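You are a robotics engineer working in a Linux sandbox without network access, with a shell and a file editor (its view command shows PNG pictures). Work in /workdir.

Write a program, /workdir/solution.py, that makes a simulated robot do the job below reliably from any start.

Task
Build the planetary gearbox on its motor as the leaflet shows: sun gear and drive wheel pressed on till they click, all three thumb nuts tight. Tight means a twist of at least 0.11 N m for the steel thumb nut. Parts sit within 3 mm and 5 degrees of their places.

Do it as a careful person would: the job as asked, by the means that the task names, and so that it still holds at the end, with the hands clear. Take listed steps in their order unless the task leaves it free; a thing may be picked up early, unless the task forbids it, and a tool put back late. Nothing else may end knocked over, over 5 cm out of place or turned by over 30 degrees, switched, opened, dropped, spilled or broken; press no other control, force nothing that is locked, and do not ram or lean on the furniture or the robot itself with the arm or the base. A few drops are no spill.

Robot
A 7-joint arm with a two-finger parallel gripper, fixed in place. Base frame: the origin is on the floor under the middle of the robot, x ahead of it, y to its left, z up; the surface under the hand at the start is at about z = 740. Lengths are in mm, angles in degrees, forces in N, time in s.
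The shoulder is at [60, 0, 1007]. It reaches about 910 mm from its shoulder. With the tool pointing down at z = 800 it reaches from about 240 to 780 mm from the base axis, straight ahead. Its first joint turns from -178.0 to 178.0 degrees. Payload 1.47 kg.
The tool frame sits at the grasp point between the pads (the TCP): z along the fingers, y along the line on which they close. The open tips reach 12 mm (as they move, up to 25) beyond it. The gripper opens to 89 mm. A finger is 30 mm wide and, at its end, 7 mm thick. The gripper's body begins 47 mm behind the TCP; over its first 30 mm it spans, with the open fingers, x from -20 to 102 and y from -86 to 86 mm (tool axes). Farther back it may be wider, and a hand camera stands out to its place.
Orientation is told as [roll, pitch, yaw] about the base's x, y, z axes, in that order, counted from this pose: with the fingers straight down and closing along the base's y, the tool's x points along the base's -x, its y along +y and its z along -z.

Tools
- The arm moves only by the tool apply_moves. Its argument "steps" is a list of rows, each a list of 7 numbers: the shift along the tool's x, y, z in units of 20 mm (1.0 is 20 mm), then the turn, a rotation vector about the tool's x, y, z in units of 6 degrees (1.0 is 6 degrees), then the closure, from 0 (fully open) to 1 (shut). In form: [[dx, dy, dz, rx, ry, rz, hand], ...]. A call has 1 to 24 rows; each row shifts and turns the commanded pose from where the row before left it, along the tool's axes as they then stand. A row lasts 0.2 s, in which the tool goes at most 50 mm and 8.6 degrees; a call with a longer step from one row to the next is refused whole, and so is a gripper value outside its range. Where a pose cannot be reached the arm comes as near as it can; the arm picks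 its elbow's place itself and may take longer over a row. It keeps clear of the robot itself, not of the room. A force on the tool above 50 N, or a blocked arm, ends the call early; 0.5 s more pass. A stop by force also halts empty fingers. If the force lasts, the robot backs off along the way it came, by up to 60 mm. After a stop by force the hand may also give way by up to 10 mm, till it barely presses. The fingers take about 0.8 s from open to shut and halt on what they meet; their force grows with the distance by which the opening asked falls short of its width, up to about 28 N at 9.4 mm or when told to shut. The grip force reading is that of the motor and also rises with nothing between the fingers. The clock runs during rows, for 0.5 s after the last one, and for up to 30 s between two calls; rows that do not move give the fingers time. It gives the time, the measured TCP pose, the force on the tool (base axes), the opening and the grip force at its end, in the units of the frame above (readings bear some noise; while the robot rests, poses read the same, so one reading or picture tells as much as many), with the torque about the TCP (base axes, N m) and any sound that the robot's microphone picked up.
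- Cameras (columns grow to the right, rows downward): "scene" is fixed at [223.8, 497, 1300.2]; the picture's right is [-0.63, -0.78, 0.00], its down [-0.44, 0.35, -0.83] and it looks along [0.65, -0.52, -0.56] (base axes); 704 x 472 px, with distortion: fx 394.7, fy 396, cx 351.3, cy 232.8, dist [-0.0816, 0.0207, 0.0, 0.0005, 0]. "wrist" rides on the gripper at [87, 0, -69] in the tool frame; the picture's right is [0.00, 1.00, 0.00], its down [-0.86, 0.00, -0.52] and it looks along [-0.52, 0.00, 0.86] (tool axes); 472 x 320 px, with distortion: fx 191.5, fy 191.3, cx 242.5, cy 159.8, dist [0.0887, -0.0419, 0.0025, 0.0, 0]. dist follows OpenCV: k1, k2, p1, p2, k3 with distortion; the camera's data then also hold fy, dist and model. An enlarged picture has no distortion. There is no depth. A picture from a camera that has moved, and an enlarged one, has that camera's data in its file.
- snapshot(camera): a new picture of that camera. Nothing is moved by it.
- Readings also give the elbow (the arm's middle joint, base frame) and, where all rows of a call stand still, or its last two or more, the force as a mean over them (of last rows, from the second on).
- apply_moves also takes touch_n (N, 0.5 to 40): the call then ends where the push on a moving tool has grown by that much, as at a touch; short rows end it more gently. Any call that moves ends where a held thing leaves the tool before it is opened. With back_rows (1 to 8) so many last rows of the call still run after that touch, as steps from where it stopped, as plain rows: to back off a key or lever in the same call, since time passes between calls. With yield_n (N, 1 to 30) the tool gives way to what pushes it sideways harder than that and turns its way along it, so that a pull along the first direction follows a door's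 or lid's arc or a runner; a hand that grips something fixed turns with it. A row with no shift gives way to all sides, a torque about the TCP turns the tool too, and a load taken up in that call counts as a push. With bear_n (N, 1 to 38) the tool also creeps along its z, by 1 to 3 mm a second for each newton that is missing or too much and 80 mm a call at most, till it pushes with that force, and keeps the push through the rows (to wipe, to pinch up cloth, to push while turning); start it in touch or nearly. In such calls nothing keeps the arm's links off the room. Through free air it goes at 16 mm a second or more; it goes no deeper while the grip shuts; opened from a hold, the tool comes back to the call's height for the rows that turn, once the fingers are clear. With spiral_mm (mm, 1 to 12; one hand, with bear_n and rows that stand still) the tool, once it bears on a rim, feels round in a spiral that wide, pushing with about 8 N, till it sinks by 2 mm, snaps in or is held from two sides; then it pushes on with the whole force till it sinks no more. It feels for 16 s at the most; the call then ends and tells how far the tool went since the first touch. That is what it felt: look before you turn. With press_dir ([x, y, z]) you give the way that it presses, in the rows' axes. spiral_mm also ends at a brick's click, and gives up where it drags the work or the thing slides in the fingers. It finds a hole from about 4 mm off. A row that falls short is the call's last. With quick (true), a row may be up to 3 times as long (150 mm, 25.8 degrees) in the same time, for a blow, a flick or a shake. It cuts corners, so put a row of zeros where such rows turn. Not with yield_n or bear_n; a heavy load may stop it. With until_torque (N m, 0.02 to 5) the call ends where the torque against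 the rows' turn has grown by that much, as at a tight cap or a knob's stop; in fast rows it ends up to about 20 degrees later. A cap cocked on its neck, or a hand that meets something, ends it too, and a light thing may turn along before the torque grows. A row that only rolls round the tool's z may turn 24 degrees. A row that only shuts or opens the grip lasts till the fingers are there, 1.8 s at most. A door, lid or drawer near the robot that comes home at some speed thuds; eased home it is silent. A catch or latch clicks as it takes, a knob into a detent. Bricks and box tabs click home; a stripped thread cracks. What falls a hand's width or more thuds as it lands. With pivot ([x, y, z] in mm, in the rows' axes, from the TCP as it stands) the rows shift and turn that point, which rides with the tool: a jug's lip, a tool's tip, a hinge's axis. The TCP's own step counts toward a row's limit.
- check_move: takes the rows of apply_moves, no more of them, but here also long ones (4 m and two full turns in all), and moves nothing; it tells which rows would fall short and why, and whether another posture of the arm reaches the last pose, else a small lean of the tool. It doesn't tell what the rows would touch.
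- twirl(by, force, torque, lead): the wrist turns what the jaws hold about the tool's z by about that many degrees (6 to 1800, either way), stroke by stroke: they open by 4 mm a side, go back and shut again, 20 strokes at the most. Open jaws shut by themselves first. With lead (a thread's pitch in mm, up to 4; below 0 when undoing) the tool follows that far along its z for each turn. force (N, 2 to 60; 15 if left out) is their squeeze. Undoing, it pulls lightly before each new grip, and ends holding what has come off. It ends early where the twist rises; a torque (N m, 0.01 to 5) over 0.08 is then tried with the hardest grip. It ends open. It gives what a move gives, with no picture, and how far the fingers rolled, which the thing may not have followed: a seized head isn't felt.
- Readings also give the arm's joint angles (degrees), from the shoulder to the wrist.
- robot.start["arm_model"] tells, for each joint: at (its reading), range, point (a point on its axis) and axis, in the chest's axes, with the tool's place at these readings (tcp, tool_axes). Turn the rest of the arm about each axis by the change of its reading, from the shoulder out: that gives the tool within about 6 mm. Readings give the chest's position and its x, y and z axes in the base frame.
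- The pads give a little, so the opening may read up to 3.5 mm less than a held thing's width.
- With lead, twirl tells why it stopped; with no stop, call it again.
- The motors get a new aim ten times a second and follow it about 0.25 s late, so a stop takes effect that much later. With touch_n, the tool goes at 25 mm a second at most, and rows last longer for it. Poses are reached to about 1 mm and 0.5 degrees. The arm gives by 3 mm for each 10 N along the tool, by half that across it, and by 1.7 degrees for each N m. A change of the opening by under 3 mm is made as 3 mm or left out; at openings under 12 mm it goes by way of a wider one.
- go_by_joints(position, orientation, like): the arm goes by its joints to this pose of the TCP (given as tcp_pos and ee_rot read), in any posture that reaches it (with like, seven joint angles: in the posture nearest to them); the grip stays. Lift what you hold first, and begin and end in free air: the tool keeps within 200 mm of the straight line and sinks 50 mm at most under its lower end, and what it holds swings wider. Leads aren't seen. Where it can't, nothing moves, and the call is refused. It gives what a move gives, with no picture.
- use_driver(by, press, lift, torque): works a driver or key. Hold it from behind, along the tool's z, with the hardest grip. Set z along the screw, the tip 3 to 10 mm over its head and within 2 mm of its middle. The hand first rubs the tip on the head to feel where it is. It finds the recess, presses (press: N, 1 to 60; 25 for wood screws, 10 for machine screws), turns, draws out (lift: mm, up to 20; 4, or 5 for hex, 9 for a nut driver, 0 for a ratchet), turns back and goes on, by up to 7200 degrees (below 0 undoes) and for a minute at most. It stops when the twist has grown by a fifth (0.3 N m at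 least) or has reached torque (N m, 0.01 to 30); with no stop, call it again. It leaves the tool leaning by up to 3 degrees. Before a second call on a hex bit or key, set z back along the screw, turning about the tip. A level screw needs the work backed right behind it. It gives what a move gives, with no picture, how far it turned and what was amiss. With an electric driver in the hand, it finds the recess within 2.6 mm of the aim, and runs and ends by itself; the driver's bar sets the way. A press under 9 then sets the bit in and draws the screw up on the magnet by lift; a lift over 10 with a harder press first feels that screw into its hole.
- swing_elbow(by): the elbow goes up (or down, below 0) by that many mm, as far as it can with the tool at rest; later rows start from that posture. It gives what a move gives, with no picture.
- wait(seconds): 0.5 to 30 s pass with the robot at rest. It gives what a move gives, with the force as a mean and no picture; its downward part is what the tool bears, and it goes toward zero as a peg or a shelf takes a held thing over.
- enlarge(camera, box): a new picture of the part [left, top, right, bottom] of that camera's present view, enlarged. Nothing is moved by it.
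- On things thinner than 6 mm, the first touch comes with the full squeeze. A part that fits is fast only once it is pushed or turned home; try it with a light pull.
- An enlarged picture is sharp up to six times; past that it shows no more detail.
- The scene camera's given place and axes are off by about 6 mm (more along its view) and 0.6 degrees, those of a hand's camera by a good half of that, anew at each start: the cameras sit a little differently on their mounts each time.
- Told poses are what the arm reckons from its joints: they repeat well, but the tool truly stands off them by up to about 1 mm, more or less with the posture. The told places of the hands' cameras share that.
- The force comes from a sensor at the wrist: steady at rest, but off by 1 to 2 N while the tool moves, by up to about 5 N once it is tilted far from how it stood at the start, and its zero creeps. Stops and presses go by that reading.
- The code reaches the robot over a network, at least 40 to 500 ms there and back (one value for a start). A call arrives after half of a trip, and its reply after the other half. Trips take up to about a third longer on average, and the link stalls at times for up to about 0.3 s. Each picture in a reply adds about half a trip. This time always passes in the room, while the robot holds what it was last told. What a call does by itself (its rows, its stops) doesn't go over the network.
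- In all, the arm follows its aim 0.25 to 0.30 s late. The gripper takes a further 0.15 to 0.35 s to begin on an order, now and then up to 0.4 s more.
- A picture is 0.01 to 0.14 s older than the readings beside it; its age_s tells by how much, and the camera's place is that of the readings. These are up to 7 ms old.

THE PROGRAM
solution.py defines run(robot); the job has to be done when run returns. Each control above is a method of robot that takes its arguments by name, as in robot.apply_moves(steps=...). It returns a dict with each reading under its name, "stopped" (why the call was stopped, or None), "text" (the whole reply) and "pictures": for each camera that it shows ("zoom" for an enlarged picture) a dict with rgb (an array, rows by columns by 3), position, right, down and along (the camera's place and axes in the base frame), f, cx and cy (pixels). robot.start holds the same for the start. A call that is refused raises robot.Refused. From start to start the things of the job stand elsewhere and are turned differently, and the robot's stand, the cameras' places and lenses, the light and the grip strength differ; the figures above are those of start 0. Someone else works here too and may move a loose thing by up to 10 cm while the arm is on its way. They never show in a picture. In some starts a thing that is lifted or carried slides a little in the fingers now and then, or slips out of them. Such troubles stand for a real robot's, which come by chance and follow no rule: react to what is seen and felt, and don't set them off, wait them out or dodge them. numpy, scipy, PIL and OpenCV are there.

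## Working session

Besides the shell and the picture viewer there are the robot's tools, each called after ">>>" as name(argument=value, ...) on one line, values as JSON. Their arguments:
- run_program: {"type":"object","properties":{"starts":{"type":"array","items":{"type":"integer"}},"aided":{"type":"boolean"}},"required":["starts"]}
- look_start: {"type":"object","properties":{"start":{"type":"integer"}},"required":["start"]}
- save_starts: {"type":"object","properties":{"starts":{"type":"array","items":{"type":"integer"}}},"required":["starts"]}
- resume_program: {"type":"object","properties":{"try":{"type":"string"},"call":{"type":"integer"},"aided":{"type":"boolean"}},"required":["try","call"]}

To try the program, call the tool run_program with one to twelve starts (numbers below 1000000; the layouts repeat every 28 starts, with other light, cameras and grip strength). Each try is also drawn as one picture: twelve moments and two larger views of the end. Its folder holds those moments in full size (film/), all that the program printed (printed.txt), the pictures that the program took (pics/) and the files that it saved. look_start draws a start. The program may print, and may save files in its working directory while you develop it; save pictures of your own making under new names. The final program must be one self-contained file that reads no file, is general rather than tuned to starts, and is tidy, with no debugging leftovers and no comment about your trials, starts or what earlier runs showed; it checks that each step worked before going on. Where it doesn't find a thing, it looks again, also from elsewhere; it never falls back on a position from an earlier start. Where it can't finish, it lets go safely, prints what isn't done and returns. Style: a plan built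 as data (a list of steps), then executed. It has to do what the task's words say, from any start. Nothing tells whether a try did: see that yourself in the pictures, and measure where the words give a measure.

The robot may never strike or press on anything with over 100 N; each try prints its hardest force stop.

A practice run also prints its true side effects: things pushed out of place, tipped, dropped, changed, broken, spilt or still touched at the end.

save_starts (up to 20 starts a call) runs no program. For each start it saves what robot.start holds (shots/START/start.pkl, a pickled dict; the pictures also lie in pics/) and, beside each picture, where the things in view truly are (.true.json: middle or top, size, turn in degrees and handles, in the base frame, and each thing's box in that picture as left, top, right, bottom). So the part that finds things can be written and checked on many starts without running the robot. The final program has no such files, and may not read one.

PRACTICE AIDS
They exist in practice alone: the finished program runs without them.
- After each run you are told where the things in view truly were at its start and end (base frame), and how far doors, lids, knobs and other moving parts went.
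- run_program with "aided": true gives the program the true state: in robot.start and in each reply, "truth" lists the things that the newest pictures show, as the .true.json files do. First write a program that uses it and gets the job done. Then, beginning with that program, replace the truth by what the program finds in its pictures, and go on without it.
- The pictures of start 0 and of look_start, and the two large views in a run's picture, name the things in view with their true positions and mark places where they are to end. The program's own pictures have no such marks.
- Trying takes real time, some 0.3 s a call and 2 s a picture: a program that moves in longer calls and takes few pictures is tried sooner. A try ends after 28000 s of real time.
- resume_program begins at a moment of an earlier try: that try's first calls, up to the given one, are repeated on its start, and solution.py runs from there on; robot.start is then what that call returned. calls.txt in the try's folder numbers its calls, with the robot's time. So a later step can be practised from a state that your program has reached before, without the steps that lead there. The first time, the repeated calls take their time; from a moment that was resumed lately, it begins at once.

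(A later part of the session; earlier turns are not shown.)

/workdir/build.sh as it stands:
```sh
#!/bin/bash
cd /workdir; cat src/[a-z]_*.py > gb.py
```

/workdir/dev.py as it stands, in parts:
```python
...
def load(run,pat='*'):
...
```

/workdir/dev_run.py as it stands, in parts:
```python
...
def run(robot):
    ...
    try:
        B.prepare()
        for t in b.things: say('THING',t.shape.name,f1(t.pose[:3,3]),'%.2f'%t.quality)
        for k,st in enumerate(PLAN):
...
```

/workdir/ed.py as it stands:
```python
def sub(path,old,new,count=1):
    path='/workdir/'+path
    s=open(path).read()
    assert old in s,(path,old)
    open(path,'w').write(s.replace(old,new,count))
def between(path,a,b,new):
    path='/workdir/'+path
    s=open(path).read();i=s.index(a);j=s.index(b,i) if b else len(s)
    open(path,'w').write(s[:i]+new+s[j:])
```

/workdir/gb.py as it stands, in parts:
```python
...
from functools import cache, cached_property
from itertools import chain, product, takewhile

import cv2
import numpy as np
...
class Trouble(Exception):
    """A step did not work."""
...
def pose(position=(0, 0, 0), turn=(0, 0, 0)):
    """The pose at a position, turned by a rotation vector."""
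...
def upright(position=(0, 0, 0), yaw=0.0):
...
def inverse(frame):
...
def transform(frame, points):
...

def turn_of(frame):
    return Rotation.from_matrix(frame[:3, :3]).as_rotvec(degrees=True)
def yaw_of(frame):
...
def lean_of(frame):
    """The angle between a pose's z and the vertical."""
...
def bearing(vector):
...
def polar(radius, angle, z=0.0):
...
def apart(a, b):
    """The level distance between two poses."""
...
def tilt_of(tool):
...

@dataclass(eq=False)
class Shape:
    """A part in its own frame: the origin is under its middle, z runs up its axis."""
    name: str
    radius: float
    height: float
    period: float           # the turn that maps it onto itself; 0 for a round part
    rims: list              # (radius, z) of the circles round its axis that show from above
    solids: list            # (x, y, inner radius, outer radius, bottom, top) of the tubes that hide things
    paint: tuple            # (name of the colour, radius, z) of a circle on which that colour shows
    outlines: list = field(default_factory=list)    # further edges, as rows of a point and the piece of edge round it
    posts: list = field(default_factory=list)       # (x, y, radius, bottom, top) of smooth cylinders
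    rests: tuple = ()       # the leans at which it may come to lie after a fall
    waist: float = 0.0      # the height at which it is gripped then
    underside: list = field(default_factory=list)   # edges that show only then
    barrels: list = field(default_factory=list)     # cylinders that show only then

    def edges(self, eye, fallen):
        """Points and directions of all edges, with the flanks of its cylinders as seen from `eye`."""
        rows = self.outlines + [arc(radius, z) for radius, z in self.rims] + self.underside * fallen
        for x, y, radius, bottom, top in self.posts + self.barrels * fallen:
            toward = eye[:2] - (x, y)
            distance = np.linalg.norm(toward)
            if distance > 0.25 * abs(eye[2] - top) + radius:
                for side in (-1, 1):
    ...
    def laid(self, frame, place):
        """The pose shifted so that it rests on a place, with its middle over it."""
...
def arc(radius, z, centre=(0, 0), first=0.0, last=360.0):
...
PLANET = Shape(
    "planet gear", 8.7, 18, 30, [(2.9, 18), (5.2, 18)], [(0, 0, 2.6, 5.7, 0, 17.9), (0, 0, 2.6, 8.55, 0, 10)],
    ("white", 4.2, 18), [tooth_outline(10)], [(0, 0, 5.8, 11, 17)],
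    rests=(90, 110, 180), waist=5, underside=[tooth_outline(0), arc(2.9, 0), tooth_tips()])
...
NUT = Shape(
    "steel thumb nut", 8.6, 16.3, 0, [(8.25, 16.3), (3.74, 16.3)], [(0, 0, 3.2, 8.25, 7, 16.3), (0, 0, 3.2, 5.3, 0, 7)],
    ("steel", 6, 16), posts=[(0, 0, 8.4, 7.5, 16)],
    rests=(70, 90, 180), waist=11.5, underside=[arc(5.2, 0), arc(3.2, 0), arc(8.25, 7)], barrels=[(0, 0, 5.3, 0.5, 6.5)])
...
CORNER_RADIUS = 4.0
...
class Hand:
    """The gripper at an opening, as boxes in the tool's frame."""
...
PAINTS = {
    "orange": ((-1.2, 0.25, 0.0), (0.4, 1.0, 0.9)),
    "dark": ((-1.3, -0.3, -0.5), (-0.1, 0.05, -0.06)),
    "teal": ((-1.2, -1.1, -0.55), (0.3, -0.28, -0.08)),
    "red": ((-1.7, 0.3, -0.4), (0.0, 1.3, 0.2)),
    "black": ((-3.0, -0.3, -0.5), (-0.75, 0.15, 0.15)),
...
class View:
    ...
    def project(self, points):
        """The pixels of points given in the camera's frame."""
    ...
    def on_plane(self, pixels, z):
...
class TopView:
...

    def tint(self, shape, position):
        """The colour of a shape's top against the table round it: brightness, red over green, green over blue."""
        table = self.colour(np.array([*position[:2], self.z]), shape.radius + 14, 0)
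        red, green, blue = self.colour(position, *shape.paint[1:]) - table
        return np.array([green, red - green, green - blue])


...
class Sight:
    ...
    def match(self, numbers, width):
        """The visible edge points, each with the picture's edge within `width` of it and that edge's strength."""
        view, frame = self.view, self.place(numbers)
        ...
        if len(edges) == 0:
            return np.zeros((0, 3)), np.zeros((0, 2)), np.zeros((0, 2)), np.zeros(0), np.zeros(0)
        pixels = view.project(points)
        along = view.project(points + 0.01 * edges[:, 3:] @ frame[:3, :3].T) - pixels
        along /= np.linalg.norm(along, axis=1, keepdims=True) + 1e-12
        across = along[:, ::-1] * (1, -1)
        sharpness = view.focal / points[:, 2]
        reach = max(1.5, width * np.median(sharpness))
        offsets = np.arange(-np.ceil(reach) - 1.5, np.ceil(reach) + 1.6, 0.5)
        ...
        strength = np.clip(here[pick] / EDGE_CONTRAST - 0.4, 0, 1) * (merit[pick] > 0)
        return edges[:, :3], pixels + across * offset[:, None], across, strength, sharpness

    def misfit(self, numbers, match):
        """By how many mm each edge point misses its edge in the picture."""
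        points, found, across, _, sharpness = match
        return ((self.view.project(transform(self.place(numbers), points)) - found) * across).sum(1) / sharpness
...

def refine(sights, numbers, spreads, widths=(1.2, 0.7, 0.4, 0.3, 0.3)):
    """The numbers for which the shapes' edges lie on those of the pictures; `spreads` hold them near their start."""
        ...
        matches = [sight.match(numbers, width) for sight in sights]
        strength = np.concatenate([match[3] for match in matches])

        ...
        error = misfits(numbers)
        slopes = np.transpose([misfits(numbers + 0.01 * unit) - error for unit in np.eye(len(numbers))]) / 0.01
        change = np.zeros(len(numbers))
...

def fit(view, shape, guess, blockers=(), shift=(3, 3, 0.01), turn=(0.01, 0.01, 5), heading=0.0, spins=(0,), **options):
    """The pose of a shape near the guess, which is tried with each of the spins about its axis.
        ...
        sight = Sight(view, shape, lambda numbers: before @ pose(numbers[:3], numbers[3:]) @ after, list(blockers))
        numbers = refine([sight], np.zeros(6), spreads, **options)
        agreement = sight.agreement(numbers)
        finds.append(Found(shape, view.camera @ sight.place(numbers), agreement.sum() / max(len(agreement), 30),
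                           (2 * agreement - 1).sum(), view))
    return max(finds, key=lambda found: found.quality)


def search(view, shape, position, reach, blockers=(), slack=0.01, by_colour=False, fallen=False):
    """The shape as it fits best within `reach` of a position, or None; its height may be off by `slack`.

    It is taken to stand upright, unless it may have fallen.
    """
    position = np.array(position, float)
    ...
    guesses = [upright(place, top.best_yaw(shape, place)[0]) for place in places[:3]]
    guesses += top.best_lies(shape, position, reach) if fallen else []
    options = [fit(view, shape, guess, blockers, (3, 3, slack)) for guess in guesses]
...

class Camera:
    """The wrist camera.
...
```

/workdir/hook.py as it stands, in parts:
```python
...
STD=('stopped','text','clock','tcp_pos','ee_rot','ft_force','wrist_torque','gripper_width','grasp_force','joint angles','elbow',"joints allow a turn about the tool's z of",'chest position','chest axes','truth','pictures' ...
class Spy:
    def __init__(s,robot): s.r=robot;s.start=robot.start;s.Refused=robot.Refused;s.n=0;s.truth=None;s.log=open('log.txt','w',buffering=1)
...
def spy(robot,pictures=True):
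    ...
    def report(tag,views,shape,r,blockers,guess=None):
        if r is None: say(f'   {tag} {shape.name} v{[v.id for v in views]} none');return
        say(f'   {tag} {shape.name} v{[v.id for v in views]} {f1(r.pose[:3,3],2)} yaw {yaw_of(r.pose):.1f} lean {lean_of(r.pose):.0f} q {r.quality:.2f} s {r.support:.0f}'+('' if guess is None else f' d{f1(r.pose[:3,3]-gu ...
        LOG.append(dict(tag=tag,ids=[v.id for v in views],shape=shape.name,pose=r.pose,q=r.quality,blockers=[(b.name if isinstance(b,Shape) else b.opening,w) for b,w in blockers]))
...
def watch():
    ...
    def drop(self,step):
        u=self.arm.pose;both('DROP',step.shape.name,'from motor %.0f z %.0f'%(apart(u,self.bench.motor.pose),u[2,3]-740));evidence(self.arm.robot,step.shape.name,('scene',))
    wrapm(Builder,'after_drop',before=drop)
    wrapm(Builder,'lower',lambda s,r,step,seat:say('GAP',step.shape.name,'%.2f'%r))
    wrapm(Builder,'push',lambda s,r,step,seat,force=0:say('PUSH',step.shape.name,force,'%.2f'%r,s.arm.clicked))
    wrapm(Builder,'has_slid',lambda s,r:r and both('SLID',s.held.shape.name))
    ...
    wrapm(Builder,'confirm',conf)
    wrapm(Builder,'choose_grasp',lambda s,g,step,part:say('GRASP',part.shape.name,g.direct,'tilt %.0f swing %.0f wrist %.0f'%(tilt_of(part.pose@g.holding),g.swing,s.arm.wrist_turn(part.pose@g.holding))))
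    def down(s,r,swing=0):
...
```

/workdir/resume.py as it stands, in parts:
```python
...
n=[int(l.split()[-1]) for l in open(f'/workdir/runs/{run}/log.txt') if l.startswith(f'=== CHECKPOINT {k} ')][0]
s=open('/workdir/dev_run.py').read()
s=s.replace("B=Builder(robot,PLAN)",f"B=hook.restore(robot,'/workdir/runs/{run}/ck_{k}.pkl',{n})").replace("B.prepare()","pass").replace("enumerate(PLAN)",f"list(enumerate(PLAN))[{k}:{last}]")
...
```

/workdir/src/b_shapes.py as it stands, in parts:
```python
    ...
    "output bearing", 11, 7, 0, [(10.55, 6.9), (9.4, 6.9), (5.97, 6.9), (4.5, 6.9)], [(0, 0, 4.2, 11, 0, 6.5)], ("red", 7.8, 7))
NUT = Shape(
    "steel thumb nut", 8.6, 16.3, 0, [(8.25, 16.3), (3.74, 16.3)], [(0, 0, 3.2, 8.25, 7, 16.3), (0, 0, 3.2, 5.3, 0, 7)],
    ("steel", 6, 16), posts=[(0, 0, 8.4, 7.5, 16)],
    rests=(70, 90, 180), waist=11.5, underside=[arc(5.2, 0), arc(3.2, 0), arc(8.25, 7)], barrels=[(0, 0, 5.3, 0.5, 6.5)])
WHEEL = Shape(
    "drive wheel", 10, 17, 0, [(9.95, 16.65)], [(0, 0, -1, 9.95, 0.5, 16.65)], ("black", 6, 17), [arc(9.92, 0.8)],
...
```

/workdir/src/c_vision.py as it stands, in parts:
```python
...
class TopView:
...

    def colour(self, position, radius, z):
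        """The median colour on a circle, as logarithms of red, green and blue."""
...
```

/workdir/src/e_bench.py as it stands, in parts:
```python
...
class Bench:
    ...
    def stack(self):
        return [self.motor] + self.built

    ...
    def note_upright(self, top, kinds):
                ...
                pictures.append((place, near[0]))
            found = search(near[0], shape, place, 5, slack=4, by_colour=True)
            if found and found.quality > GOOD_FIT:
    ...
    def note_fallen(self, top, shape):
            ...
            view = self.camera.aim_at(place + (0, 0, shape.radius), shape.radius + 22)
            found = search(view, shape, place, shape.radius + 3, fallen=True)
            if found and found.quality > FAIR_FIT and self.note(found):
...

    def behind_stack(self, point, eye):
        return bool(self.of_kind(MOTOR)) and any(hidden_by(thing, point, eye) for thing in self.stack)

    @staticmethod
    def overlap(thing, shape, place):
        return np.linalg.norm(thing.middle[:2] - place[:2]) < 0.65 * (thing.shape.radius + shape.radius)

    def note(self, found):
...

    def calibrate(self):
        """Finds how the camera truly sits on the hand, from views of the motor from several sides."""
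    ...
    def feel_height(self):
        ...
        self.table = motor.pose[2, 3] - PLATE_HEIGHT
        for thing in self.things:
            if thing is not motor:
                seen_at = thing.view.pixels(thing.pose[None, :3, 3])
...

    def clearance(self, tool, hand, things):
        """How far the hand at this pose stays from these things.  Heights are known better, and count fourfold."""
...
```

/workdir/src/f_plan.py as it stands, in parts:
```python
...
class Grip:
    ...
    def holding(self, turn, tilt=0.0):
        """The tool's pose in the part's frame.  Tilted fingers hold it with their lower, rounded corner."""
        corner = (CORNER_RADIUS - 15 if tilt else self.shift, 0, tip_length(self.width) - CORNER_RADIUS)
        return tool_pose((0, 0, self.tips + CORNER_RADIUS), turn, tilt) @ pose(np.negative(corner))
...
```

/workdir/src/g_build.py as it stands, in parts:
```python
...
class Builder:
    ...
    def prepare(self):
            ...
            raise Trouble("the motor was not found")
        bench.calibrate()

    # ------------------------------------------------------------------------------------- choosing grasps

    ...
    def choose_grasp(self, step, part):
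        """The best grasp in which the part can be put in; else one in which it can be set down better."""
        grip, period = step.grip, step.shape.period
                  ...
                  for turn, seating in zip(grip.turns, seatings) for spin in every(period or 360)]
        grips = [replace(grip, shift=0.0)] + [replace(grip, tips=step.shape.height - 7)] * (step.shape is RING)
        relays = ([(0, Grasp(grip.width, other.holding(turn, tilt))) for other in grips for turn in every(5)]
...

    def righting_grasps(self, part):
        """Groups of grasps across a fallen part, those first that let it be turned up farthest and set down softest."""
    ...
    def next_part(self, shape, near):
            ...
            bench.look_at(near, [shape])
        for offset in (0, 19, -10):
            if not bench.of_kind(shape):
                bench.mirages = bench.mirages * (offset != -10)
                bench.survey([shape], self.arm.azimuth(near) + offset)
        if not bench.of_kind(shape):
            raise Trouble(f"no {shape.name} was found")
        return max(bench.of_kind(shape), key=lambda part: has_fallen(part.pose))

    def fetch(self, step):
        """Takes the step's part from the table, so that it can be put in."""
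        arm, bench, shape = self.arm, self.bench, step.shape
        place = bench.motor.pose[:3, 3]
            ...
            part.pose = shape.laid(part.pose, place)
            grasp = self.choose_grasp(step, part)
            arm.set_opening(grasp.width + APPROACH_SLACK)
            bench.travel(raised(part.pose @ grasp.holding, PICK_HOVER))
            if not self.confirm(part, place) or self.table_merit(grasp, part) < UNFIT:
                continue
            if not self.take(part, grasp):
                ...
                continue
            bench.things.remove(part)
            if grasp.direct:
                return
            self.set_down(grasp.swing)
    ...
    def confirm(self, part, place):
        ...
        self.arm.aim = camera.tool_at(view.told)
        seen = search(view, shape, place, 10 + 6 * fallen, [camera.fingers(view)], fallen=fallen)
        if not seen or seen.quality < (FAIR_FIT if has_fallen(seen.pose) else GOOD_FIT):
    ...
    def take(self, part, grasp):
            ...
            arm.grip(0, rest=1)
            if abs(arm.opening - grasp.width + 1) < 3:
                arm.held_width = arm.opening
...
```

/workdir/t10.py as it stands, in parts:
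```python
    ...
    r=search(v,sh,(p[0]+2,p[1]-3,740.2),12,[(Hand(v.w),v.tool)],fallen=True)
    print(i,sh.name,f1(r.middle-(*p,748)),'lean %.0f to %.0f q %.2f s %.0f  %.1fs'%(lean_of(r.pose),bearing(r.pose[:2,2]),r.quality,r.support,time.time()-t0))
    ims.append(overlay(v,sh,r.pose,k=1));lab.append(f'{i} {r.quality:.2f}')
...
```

```bash
cd /workdir && cp -r src tmp/src_v2 && python3 - <<'E'
from ed import *
V='src/c_vision.py'
sub(V,'''        """The visible edge points, each with the picture's edge within `width` of it and that edge's strength."""''',
'''        """The visible edge points, each with the picture's edge within `width` of it."""''')
sub(V,'''            return np.zeros((0, 3)), np.zeros((0, 2)), np.zeros((0, 2)), np.zeros(0), np.zeros(0)
        pixels = view.project(points)
        along = view.project(points + 0.01 * edges[:, 3:] @ frame[:3, :3].T) - pixels
        along /= np.linalg.norm(along, axis=1, keepdims=True) + 1e-12
        across = along[:, ::-1] * (1, -1)
        sharpness = view.focal / points[:, 2]
''','''            return Match(np.zeros((0, 3)), *np.zeros((2, 0, 2)), *np.zeros((3, 0)))
        pixels, sharpness = view.project(points), view.focal / points[:, 2]
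        along = view.project(points + 0.01 * unit(edges[:, 3:]) @ frame[:3, :3].T) - pixels
        weight, along = np.minimum(np.linalg.norm(along, axis=1) / (0.01 * sharpness), 1), unit(along)
        across = along[:, ::-1] * (1, -1)
''')
sub(V,'return edges[:, :3], pixels + across * offset[:, None], across, strength, sharpness','return Match(edges[:, :3], pixels + across * offset[:, None], across, strength, sharpness, weight)')
between(V,'        points, found, across, _, sharpness = match','def refine(','''        pixels = self.view.project(transform(self.place(numbers), match.points))
        return ((pixels - match.found) * match.across).sum(1) / match.sharpness

    def rate(self, numbers):
        """The shape at these numbers, with how well its visible outline lies on edges of the picture."""
        match = self.match(numbers, 0.4)
        agreement = (np.abs(self.misfit(numbers, match)) < 0.15 + 0.5 / match.sharpness) * np.sqrt(match.strength)
        extent = max(match.weight.sum(), 30)
        return Found(self.shape, self.view.camera @ self.place(numbers), agreement @ match.weight / extent, extent, self.view)


''')
sub(V,'match[3] for match in matches','match.strength for match in matches')
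between(V,'@dataclass(eq=False)\nclass Found:','def fit(','')
sub(V,'''@dataclass
class Sight:''','''@dataclass(eq=False)
class Found:
    shape: Shape
    pose: np.ndarray
    quality: float = 1.0    # the share of its visible outline that lies on edges of the picture
    extent: float = 0.0     # how much outline that is
    view: View = None

    @property
    def middle(self):
        return self.shape.middle(self.pose)


class Match(NamedTuple):
    points: np.ndarray      # on the shape's edges, in its own frame
    found: np.ndarray       # the pixels of the picture's edges next to them
    across: np.ndarray      # the directions in which these were sought
    strength: np.ndarray    # their contrast, from 0 to 1
    sharpness: np.ndarray   # pixels to the mm
    weight: np.ndarray      # low where an edge runs along the line of sight


@dataclass
class Sight:''')
sub(V,'''        numbers = refine([sight], np.zeros(6), spreads, **options)
        agreement = sight.agreement(numbers)
        finds.append(Found(shape, view.camera @ sight.place(numbers), agreement.sum() / max(len(agreement), 30),
                           (2 * agreement - 1).sum(), view))
''','''        finds.append(sight.rate(refine([sight], np.zeros(6), spreads, **options)))
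''')
sub(V,'by_colour=False, fallen=False):','by_colour=False, fallen=False, lean=None):')
sub(V,'''    It is taken to stand upright, unless it may have fallen.
''','''    It is taken to stand upright, unless it may have fallen.  From straight above a part looks much the same
    either way up, so the reverse of the `lean` at which it was seen before has to fit clearly better.
''')
between(V,'    guesses += top.best_lies(','class Camera','''    if not fallen:
        return max((fit(view, shape, guess, blockers, (3, 3, slack)) for guess in guesses),
                   key=lambda found: found.quality, default=None)

    def support(found):
        flipped = lean is not None and abs(lean_of(found.pose) - lean) > 150
        return found.extent * (found.quality - 0.5 - 0.18 * flipped)

    options = [fit(view, shape, guess, blockers) for guess in guesses + top.best_lies(shape, position, reach)]
    return max((found for found in options if painted(shape, top.body_tint(found), 0.15)), key=support, default=None)


def painted(shape, tint, margin=0.0):
    low, high = np.array(PAINTS[shape.paint[0]])
    margin = margin * np.array([5, 1, 1.5])
    return bool(np.all((tint > low - margin) & (tint < high + margin)))


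''')
sub(V,'''    def tint(self, shape, position):
        """The colour of a shape's top against the table round it: brightness, red over green, green over blue."""
        table = self.colour(np.array([*position[:2], self.z]), shape.radius + 14, 0)
        red, green, blue = self.colour(position, *shape.paint[1:]) - table
        return np.array([green, red - green, green - blue])
''','''    def tint(self, shape, position, circle=None):
        """The colour of a shape's top against the table round it: brightness, red over green, green over blue."""
        table = self.colour(np.array([*position[:2], self.z]), shape.radius + 14, 0)
        red, green, blue = self.colour(position, *(circle or shape.paint[1:])) - table
        return np.array([green, red - green, green - blue])

    def body_tint(self, found):
        """The same for a part that may lie any way."""
        return self.tint(found.shape, transform(found.pose, (0, 0, found.shape.waist)), (0.55 * found.shape.radius, 0))
''')
sub('src/a_head.py','from itertools import chain, product, takewhile\n','from itertools import chain, product, takewhile\nfrom typing import NamedTuple\n')
sub('src/a_head.py','def turn_of(','''def unit(vectors):
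    return vectors / (np.linalg.norm(vectors, axis=-1, keepdims=True) + 1e-12)


def turn_of(''')
sub(V,'0.01 * unit) - error for unit in np.eye','0.01 * axis) - error for axis in np.eye')
sub('hook.py','s {r.support:.0f}','n {r.extent:.0f}')
sub('t10.py','r.support','r.extent')
E
./build.sh; python3 - <<'E'
from hook import *
import gb
p0=gb.painted
def pp(shape,tint,m=0):
    LOGT.append(tint);return p0(shape,tint,m)
gb.painted=pp
for run,i,sh,p in [('020_start177',167,PLANET,(542.7,42)),('020_start177',174,PLANET,(542.7,42)),('020_start177',170,PLANET,(542.7,42)),('020_start177',164,PLANET,(542.7,42)),('020_start175',363,NUT,(539,108)),('020_start175',435,NUT,(646,-5)),('017_start153',91,NUT,(629,-148)),('017_start153',137,NUT,(632,-136)),('017_start153',133,NUT,(632,-136)),('017_start153',211,PLANET,(601,272)),('017_start153',233,PLANET,(601,272))]:
    v=loadview('runs/'+run,i);bl=[(Hand(v.w),v.tool)];out=[]
    for lean in (0,180):
        LOGT=[]
        r=search(v,sh,(*p,740),12,bl,fallen=True,lean=lean);out.append(r and '%s lean %.0f q %.2f n %.0f'%(f1(r.middle),lean_of(r.pose),r.quality,r.extent))
    print(i,out,f1(LOGT[-5],2))
E
```

```text
167 ['[542.1 41.7 749.0] lean 0 q 0.74 n 196', '[542.6 41.8 748.9] lean 180 q 0.82 n 165'] [1.02 -0.01 -0.07]
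174 ['[542.4 41.5 749.0] lean 0 q 0.73 n 196', '[542.8 41.6 748.9] lean 180 q 0.88 n 165'] [1.03 -0.01 -0.04]
170 ['[542.7 42.4 749.0] lean 0 q 0.83 n 139', '[542.7 42.4 749.0] lean 0 q 0.83 n 139'] [0.13 -0.06 -0.15]
164 ['[542.3 42.0 749.0] lean 0 q 0.87 n 184', '[543.9 41.9 748.9] lean 180 q 0.85 n 169'] [0.06 -0.06 -0.13]
363 ['[539.3 108.3 748.1] lean 0 q 0.45 n 73', '[538.7 108.3 748.1] lean 180 q 0.53 n 127'] [-0.53 -0.04 -0.07]
435 [None, None] [-0.30 0.14 0.71]
91 ['[629.2 -148.4 748.1] lean 70 q 0.89 n 103', '[629.2 -148.4 748.1] lean 70 q 0.89 n 103'] [-0.46 0.04 -0.05]
137 ['[631.9 -137.4 748.1] lean 70 q 0.70 n 101', '[631.9 -137.4 748.1] lean 70 q 0.70 n 101'] [0.28 -0.10 -0.18]
133 ['[631.1 -136.5 748.1] lean 70 q 0.76 n 99', '[631.1 -136.5 748.1] lean 70 q 0.76 n 99'] [-0.19 -0.05 -0.09]
211 ['[601.6 271.1 748.4] lean 110 q 0.76 n 163', '[601.6 271.1 748.4] lean 110 q 0.76 n 163'] [0.01 -0.06 -0.08]
233 ['[600.6 271.0 748.4] lean 110 q 0.62 n 181', '[600.6 271.0 748.4] lean 110 q 0.62 n 181'] [0.15 -0.08 -0.16]
```

```bash
cd /workdir && python3 - <<'E'
from ed import *
V='src/c_vision.py'
between(V,'    def colour(self','    def tint(','''    def colour(self, position, radius, z, warmest=1.0):
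        """The median colour on a circle, or on its warmest share, as logarithms of red, green and blue."""
        colours = sample(self.image, self.cells(arc(radius, z)[None, :, :3] + position))[0]
        colours = 2 * np.log(colours[colours[:, 0] > 0] + 1)
        colours = colours[np.argsort(colours[:, 2] - colours[:, 0])[:int(warmest * len(colours))]]
        return np.median(colours, 0) if len(colours) else np.zeros(3)

''')
sub(V,'shape.radius + 14, 0)','shape.radius + 14, 0, warmest=0.6)')
E
./build.sh; python3 - <<'E'
from hook import *
from mont import mont
v=loadview('runs/020_start175',363)
r=search(v,NUT,(539,108,740.3),12,[],fallen=True,lean=180)
im=overlay(v,NUT,r.pose,k=4);c=(v.pixels(r.middle[None])[0]*4).astype(int)
pl=cv2.resize((v.image**2).astype(np.uint8),None,fx=4,fy=4,interpolation=cv2.INTER_CUBIC)
mont([x[c[1]-200:c[1]+200,c[0]-200:c[0]+200].copy() for x in (im,pl)],'tmp/o.png',cols=2,labels=['%.2f'%r.quality,''])
print(v.camera[:3,3]-r.middle, v.focal/np.linalg.norm(v.camera[:3,3]-r.middle)*4)
E
```

```text
[ 35.95702482  19.11220486 269.92479579] 16.820336418338027
```

View /workdir/tmp/o.png

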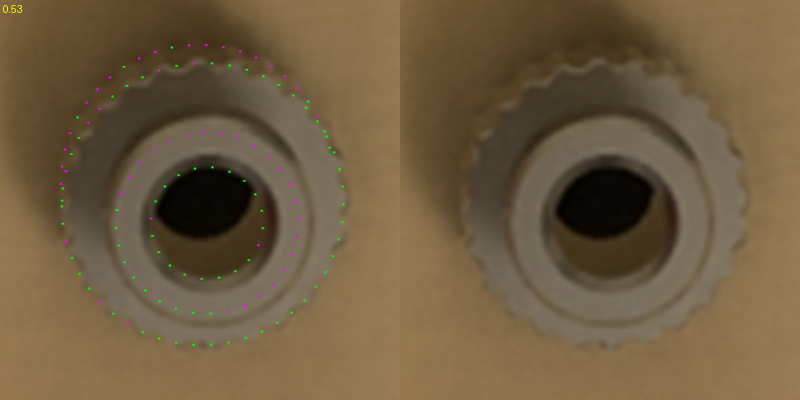

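```bash
cd /workdir && python3 - <<'E'
from ed import *
between('src/b_shapes.py','NUT = Shape(','WHEEL = Shape(','''NUT = Shape(
    "steel thumb nut", 8.6, 16.3, 0, [(8.25, 16.3), (3.74, 16.3)], [(0, 0, 3.2, 8.25, 7, 16.3), (0, 0, 3.2, 5.85, 0, 7)],
    ("steel", 6, 16), posts=[(0, 0, 8.4, 7.5, 16)],
    rests=(70, 90, 180), waist=11.5, underside=[arc(5.8, 0.1), arc(3.8, 0), arc(8.25, 7)], barrels=[(0, 0, 5.9, 0.5, 6.5)])
''')
B='src/e_bench.py';G='src/g_build.py'
sub(B,'found = search(near[0], shape, place, 5, slack=4, by_colour=True)','found = search(near[0], shape, place, 5, self.blockers(place) * (shape is not MOTOR), 4, by_colour=True)')
sub(B,'shape.radius + 3, fallen=True)','shape.radius + 3, self.blockers(place), fallen=True)')
sub(B,'''    def behind_stack(self, point, eye):
        return bool(self.of_kind(MOTOR)) and any(hidden_by(thing, point, eye) for thing in self.stack)
''','''    def behind_stack(self, point, eye):
        return any(hidden_by(thing, point, eye) for thing in self.stack)

    def blockers(self, place):
        """The motor and what is on it, if they may hide something at this place."""
        return [(thing.shape, thing.pose) for thing in self.stack if apart(thing.pose, pose(place)) < 160]
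''')
sub(B,'return [self.motor] + self.built','return self.of_kind(MOTOR)[:1] + self.built')
between(B,'        for thing in self.things:\n            if thing is not motor:','    def clearance(','''        parts, self.things = [thing for thing in self.things if thing is not motor], [motor]
        for part in parts:
            seen_at = part.view.pixels(part.pose[None, :3, 3])
            part.view.camera = camera.tool_at(part.view.told) @ camera.mount
            part.pose = upright(part.view.on_plane(seen_at, self.table)[0], yaw_of(part.pose))
            self.note(part)

''')
sub(G,'''        bench.calibrate()
''','''        bench.calibrate()
        bench.survey(KINDS, arm.azimuth(bench.motor.pose[:3, 3]))
''')
between(G,'        grips = [replace(grip, shift=0.0)]','    def righting_grasps','''        for options in chain(self.righting_grasps(part) if has_fallen(part.pose) else [direct], self.relay_grasps(grip, part)):
            merit, grasp = max(((bonus + self.table_merit(grasp, part), grasp) for bonus, grasp in options),
                               key=lambda option: option[0])
            if merit > UNFIT / 2:
                return grasp
        return None

    def relay_grasps(self, grip, part):
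        """Groups of grasps, ever more tilted, in which a part can be taken to a better place."""
        shape, lean = part.shape, lean_of(part.pose)
        middle = part.middle[2] - shape.lowest(part.pose)
        if lean < 25:
            grips = [replace(grip, tips=tips, shift=0.0, turns=every(5)) for tips in {grip.tips, max(grip.tips, shape.height - 7)}
                     if tips == grip.tips or shape in (RING, BEARING, SUN)]
        elif lean > 150:
            grips = [Grip(2 * shape.radius, shape.height - 6, turns=every(5))]
        else:
            grips = [Grip(width, middle - depth, turns=[turn + side + skew for side in (0, 180) for skew in range(-20, 21, 5)])
                     for width, turn in ((2 * shape.radius, 0), (shape.height + 2, 90)) for depth in (4, 1.5)]
        level = upright((*part.middle[:2], shape.lowest(part.pose)), bearing(part.pose[:2, 2 * has_fallen(part.pose)]))
        for tilt in (0, 12, 20, 28, 35, 42, 48, 55):
            yield [(0, Grasp(other.width, inverse(part.pose) @ level @ other.holding(turn, tilt)))
                   for other in grips for turn in other.turns]

''')
sub(G,'else one in which it can be set down better."""','else one in which it can be set down better, or None."""')
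between(G,'        for offset in (0, 19, -10):','    def fetch(','''        for offset in (0, 19, -10):
            if not bench.of_kind(shape):
                bench.survey([shape], self.arm.azimuth(near) + offset)
            if not bench.of_kind(shape):
                bench.mirages.clear()
                bench.falls.setdefault(shape, near)
        if not bench.of_kind(shape):
            raise Trouble(f"no {shape.name} was found")
        return min(bench.of_kind(shape), key=lambda part: has_fallen(part.pose))

''')
sub(G,'''            grasp = self.choose_grasp(step, part)
''','''            grasp = self.choose_grasp(step, part)
            if not grasp:
                bench.forget(part)
                continue
''')
sub(G,'''            bench.things.remove(part)
            bench.mirages.append(place[:2])
''','''            bench.forget(part)
''')
sub(G,'''[camera.fingers(view)], fallen=fallen)''','''[camera.fingers(view)] + bench.blockers(place),
                      fallen=fallen, lean=lean_of(part.pose))''')
sub(B,'''    def calibrate(self):''','''    def forget(self, part):
        self.things.remove(part)
        self.mirages.append(part.middle[:2])

    def calibrate(self):''')
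sub(G,'if abs(arm.opening - grasp.width + 1) < 3:','if abs(arm.opening - grasp.width + 1) < (3 if grasp.direct else 8):')
sub('hook.py',"lambda s,g,step,part:say('GRASP'","lambda s,g,step,part:both('NOGRASP',part.shape.name,f1(part.middle-s.bench.motor.pose[:3,3],0),round(lean_of(part.pose))) if not g else say('GRASP'")
E
./build.sh; grep -n "relay_grasps" -A18 src/g_build.py | sed -n 8,30p | cut -c1-60 | head -3; cat t8.py | head -40
```

```text
110:    def relay_grasps(self, grip, part):
111-        """Groups of grasps, ever more tilted, in which 
112-        shape, lean = part.shape, lean_of(part.pose)
# offline feasibility of grasps over all layouts
import pickle,time,sys
from hook import *
NAMES={s.name:s for s in KINDS};NAMES['filament drive wheel']=WHEEL
class R: pass
rng=np.random.default_rng(0)
MOT={0:(597,101),11:(697,47),20:(695,-50),17:(646,102),16:(596,0),3:(695,-50),7:(647,50),26:(596,0),4:(596,150),1:(596,100),15:(149,-546)}
for s in MOT:
    r=R();r.start=pickle.load(open(f'shots/{s}/start.pkl','rb'))
    B=Builder(r,PLAN);b=B.bench
    b.things=[Found(MOTOR,upright((*MOT[s],787.8),-90 if s==15 else 0))]
    for t in layout(s):
        if t['name'] in NAMES: b.things.append(Found(NAMES[t['name']],upright((*t['centre'][:2],740),rng.uniform(0,360) if NAMES[t['name']].period else 0)))
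    b.places=[t.pose[:2,3] for t in b.things];out=[];t0=time.time()
    for st in PLAN:
        if b.of_kind(st.shape):
            p=b.of_kind(st.shape)[0]
            try:
                g=B.choose_grasp(st,p)
                m=B.best_seating(st,g.holding)[0] if g.direct else max(B.best_seating(st,st.grip.holding(t))[0] for t in st.grip.turns[:6])
                out.append(f"{st.shape.name[:2]}:{'' if g.direct else 'R%d '%tilt_of(g.holding)}{B.table_merit(g,p):.0f}/{m:.1f}")
            except Trouble as e: out.append(f'{st.shape.name} FAIL r{np.hypot(p.pose[0,3]-60,p.pose[1,3]):.0f}')
            b.things.remove(p)
        b.built.append(Found(st.shape,B.seat_of(st)@upright(yaw=rng.uniform(-7,7)*(st.shape in (CARRIER,SUN)))))
    print(s,'%.1fs'%(time.time()-t0),'|'.join(out))
```

```bash
cd /workdir && python3 - <<'E'
from ed import *
between('src/g_build.py',"            grips = [replace(grip, tips=tips, shift=0.0, turns","        elif lean > 150:","""            grips = [replace(grip, tips=tips, shift=0.0, turns=every(5)) for tips in [grip.tips] + [shape.height - 7] * (shape is RING)]
""")
E
./build.sh; cat > t13.py <<'E'
# feasibility of grasps for parts that lie against the motor's foot or on it
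import pickle,time,sys
from hook import *
class R: pass
rng=np.random.default_rng(int(sys.argv[1]));ledge=len(sys.argv)>2
r=R();r.start=pickle.load(open('shots/0/start.pkl','rb'))
for k,lean in ((0,0),(1,0),(1,90),(3,0),(3,90),(3,110),(3,180),(5,0),(6,0),(6,118),(7,0),(8,0),(10,0),(10,70),(10,180),(12,0),(12,90)):
    st=PLAN[k];sh=st.shape;out=[]
    if ledge and sh.radius>12: continue
    for n in range(8):
        B=Builder(r,PLAN);b=B.bench;mot=[(597,101),(697,-50)][n%2]
        b.things=[Found(MOTOR,upright((*mot,787.8)))]
        for s in PLAN[:k]: b.built.append(Found(s.shape,B.seat_of(s)))
        side=[180,90,-90,0][n//2];d=46+sh.radius+rng.uniform(0.5,4)+2*(lean%180>0)
        if ledge: d=rng.uniform(33,42)
        pl=np.array([*mot,740+6*ledge])+polar(d,side)+polar(rng.uniform(-35,35),side+90)
        p=Found(sh,sh.laid(upright(yaw=rng.uniform(0,360))@pose(turn=(0,lean,0)),pl));b.things.append(p)
        g=B.choose_grasp(st,p)
        out.append('--' if not g else ('D' if g.direct else 'S' if g.swing else 'R')+'%d'%round(tilt_of(p.pose@g.holding)))
    print(sh.name[:8],lean,'near',*out[:2],'| sides',*out[2:6],'| far',*out[6:],flush=True)
E
time python3 t13.py 1
```

```text
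planet c 0 near D0 R0 | sides D0 D0 R0 D0 | far R0 --
sun gear 0 near D0 R42 | sides D0 D0 -- D0 | far D0 --
sun gear 90 near R12 R0 | sides R28 R28 R12 S0 | far -- R55
planet g 0 near D0 D0 | sides D0 R42 D0 -- | far D0 --
planet g 90 near R48 R0 | sides S25 R42 S12 S38 | far R20 --
planet g 110 near R0 R55 | sides S-22 R42 S62 R48 | far -- --
planet g 180 near S-22 S-22 | sides S-22 S-22 S-22 S-22 | far S-11 --
ring gea 0 near D0 D0 | sides D0 D0 D0 D0 | far D0 R12
output c 0 near D0 D0 | sides D0 D0 D0 D0 | far D0 R12
output c 118 near R0 S0 | sides S-22 S-11 S0 R0 | far S-11 R12
gearbox  0 near D0 D0 | sides D0 D0 D0 D0 | far D0 R12
output b 0 near R12 R28 | sides R42 R35 R28 R55 | far -- --
steel th 0 near R20 R20 | sides R20 D0 R42 -- | far -- --
steel th 70 near S50 S-22 | sides S-22 R28 S-22 -- | far -- --
steel th 180 near S50 S50 | sides R0 S50 R0 -- | far -- --
drive wh 0 near D0 D0 | sides R42 D0 R42 R20 | far R20 --
drive wh 90 near R42 R28 | sides R48 S62 S25 R20 | far -- --
real	0m50.331s
user	0m41.854s
sys	0m8.627s
```

```bash
cd /workdir && python3 - <<'E'
from ed import *
sub('src/f_plan.py','(CORNER_RADIUS - 15 if tilt else self.shift, 0,','((CORNER_RADIUS - 15) * np.sign(tilt) if tilt else self.shift, 0,')
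sub('src/g_build.py','for tilt in (0, 12, 20, 28, 35, 42, 48, 55):','for tilt in (0, 12, 20, 28, 35, 42, -12, 48, -22, 55):')
s=open('/workdir/hook.py').read()
s=s.replace("            s.n+=1\n","""            s.n+=1
            if name=='apply_moves' and FORCE['at'] is not None:
                for row in kw['steps']:
                    if -3<FORCE['at']<=0: row[6]=FORCE['closure']
                    FORCE['at']-=1
                if FORCE['at']<=-3: FORCE['at']=None
""",1).replace("class Spy:","FORCE={'at':None}\nclass Spy:")
s+='''
def force_drops(B,steps,rng,radii=(25,110)):
    """Opens the fingers on the way to the motor, once in each of these steps."""
    todo=set(steps);put=Builder.put_in;go=Arm.go;armed=[False]
    def put_in(self,step,wary):
        k=[i for i,s in enumerate(PLAN) if s is step][0]
        armed[0]=k in todo;todo.discard(k);return put(self,step,wary)
    def go2(self,path):
        if armed[0]:
            armed[0]=False;r0=rng.uniform(*radii);d=[apart(p@B.held.pose,B.bench.motor.pose) for p in path]
            k=next((i for i,x in enumerate(d) if x<r0),int(np.argmin(d)))
            FORCE.update(at=k,closure=max(0,1-(self.opening+9)/89));both('FORCE',B.held.shape.name,'r %.0f'%d[k])
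        return go(self,path)
    Builder.put_in=put_in;Arm.go=go2
'''
s=s.replace("""evidence(self.arm.robot,step.shape.name,('scene',))""","""evidence(self.arm.robot,step.shape.name,('scene',))
        m=self.bench.motor.pose[:3,3];known=[t.middle for t in self.bench.things+self.bench.built if t.shape is step.shape]
        t=[t for t in SPY[0].truth or [] if t['name'].endswith(step.shape.name) and all(np.linalg.norm(np.array(t['centre'])-k)>5 for k in known)]
        both('LANDED',[(f1(np.array(x['centre'])-(*m[:2],740),0),x['tilt']) for x in t])""")
s=s.replace("""both('DROP',step.shape.name,'from motor""","""say('DROP',step.shape.name,'from motor""").replace("both('LANDED',","both('DROP',step.shape.name,")
open('/workdir/hook.py','w').write(s)
d=open('/workdir/dev_run.py').read()
d=d.replace("    try:\n        B.prepare()","    rng=np.random.default_rng(int(abs(robot.start['tcp_pos'][0]*100+robot.start['tcp_pos'][1]*7)))\n    hook.force_drops(B,list(rng.choice([0,1,2,3,4],2,replace=False))+list(rng.choice([5,6,7,8],1))+list(rng.choice([9,10,11,12],2,replace=False)),rng)\n    try:\n        B.prepare()")
open('/workdir/dev_force.py','w').write(d)
E
./build.sh; python3 t13.py 1 | grep -e "--"; cp dev_force.py solution.py
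```

```text
planet c 0 near D0 R0 | sides D0 D0 R0 D0 | far R0 --
sun gear 0 near D0 R42 | sides D0 D0 -- D0 | far D0 --
sun gear 90 near R12 R0 | sides R28 R28 R12 S0 | far -- R55
planet g 0 near D0 D0 | sides D0 R42 D0 -- | far D0 --
planet g 90 near R48 R0 | sides S25 R42 S12 S38 | far R20 --
planet g 110 near R0 R55 | sides S-22 R42 S62 R48 | far -- --
planet g 180 near S-22 S-22 | sides S-22 S-22 S-22 S-22 | far S-11 --
output b 0 near R12 R28 | sides R42 R35 R28 R55 | far -- --
steel th 0 near R20 R20 | sides R20 D0 R42 -- | far -- --
steel th 70 near S50 S-22 | sides S-22 R28 S-22 -- | far -- --
steel th 180 near S50 S50 | sides R0 S50 R0 -- | far -- --
drive wh 0 near D0 D0 | sides R42 D0 R42 R20 | far R20 --
drive wh 90 near R42 R28 | sides R48 S62 S25 R20 | far R-22 --
```

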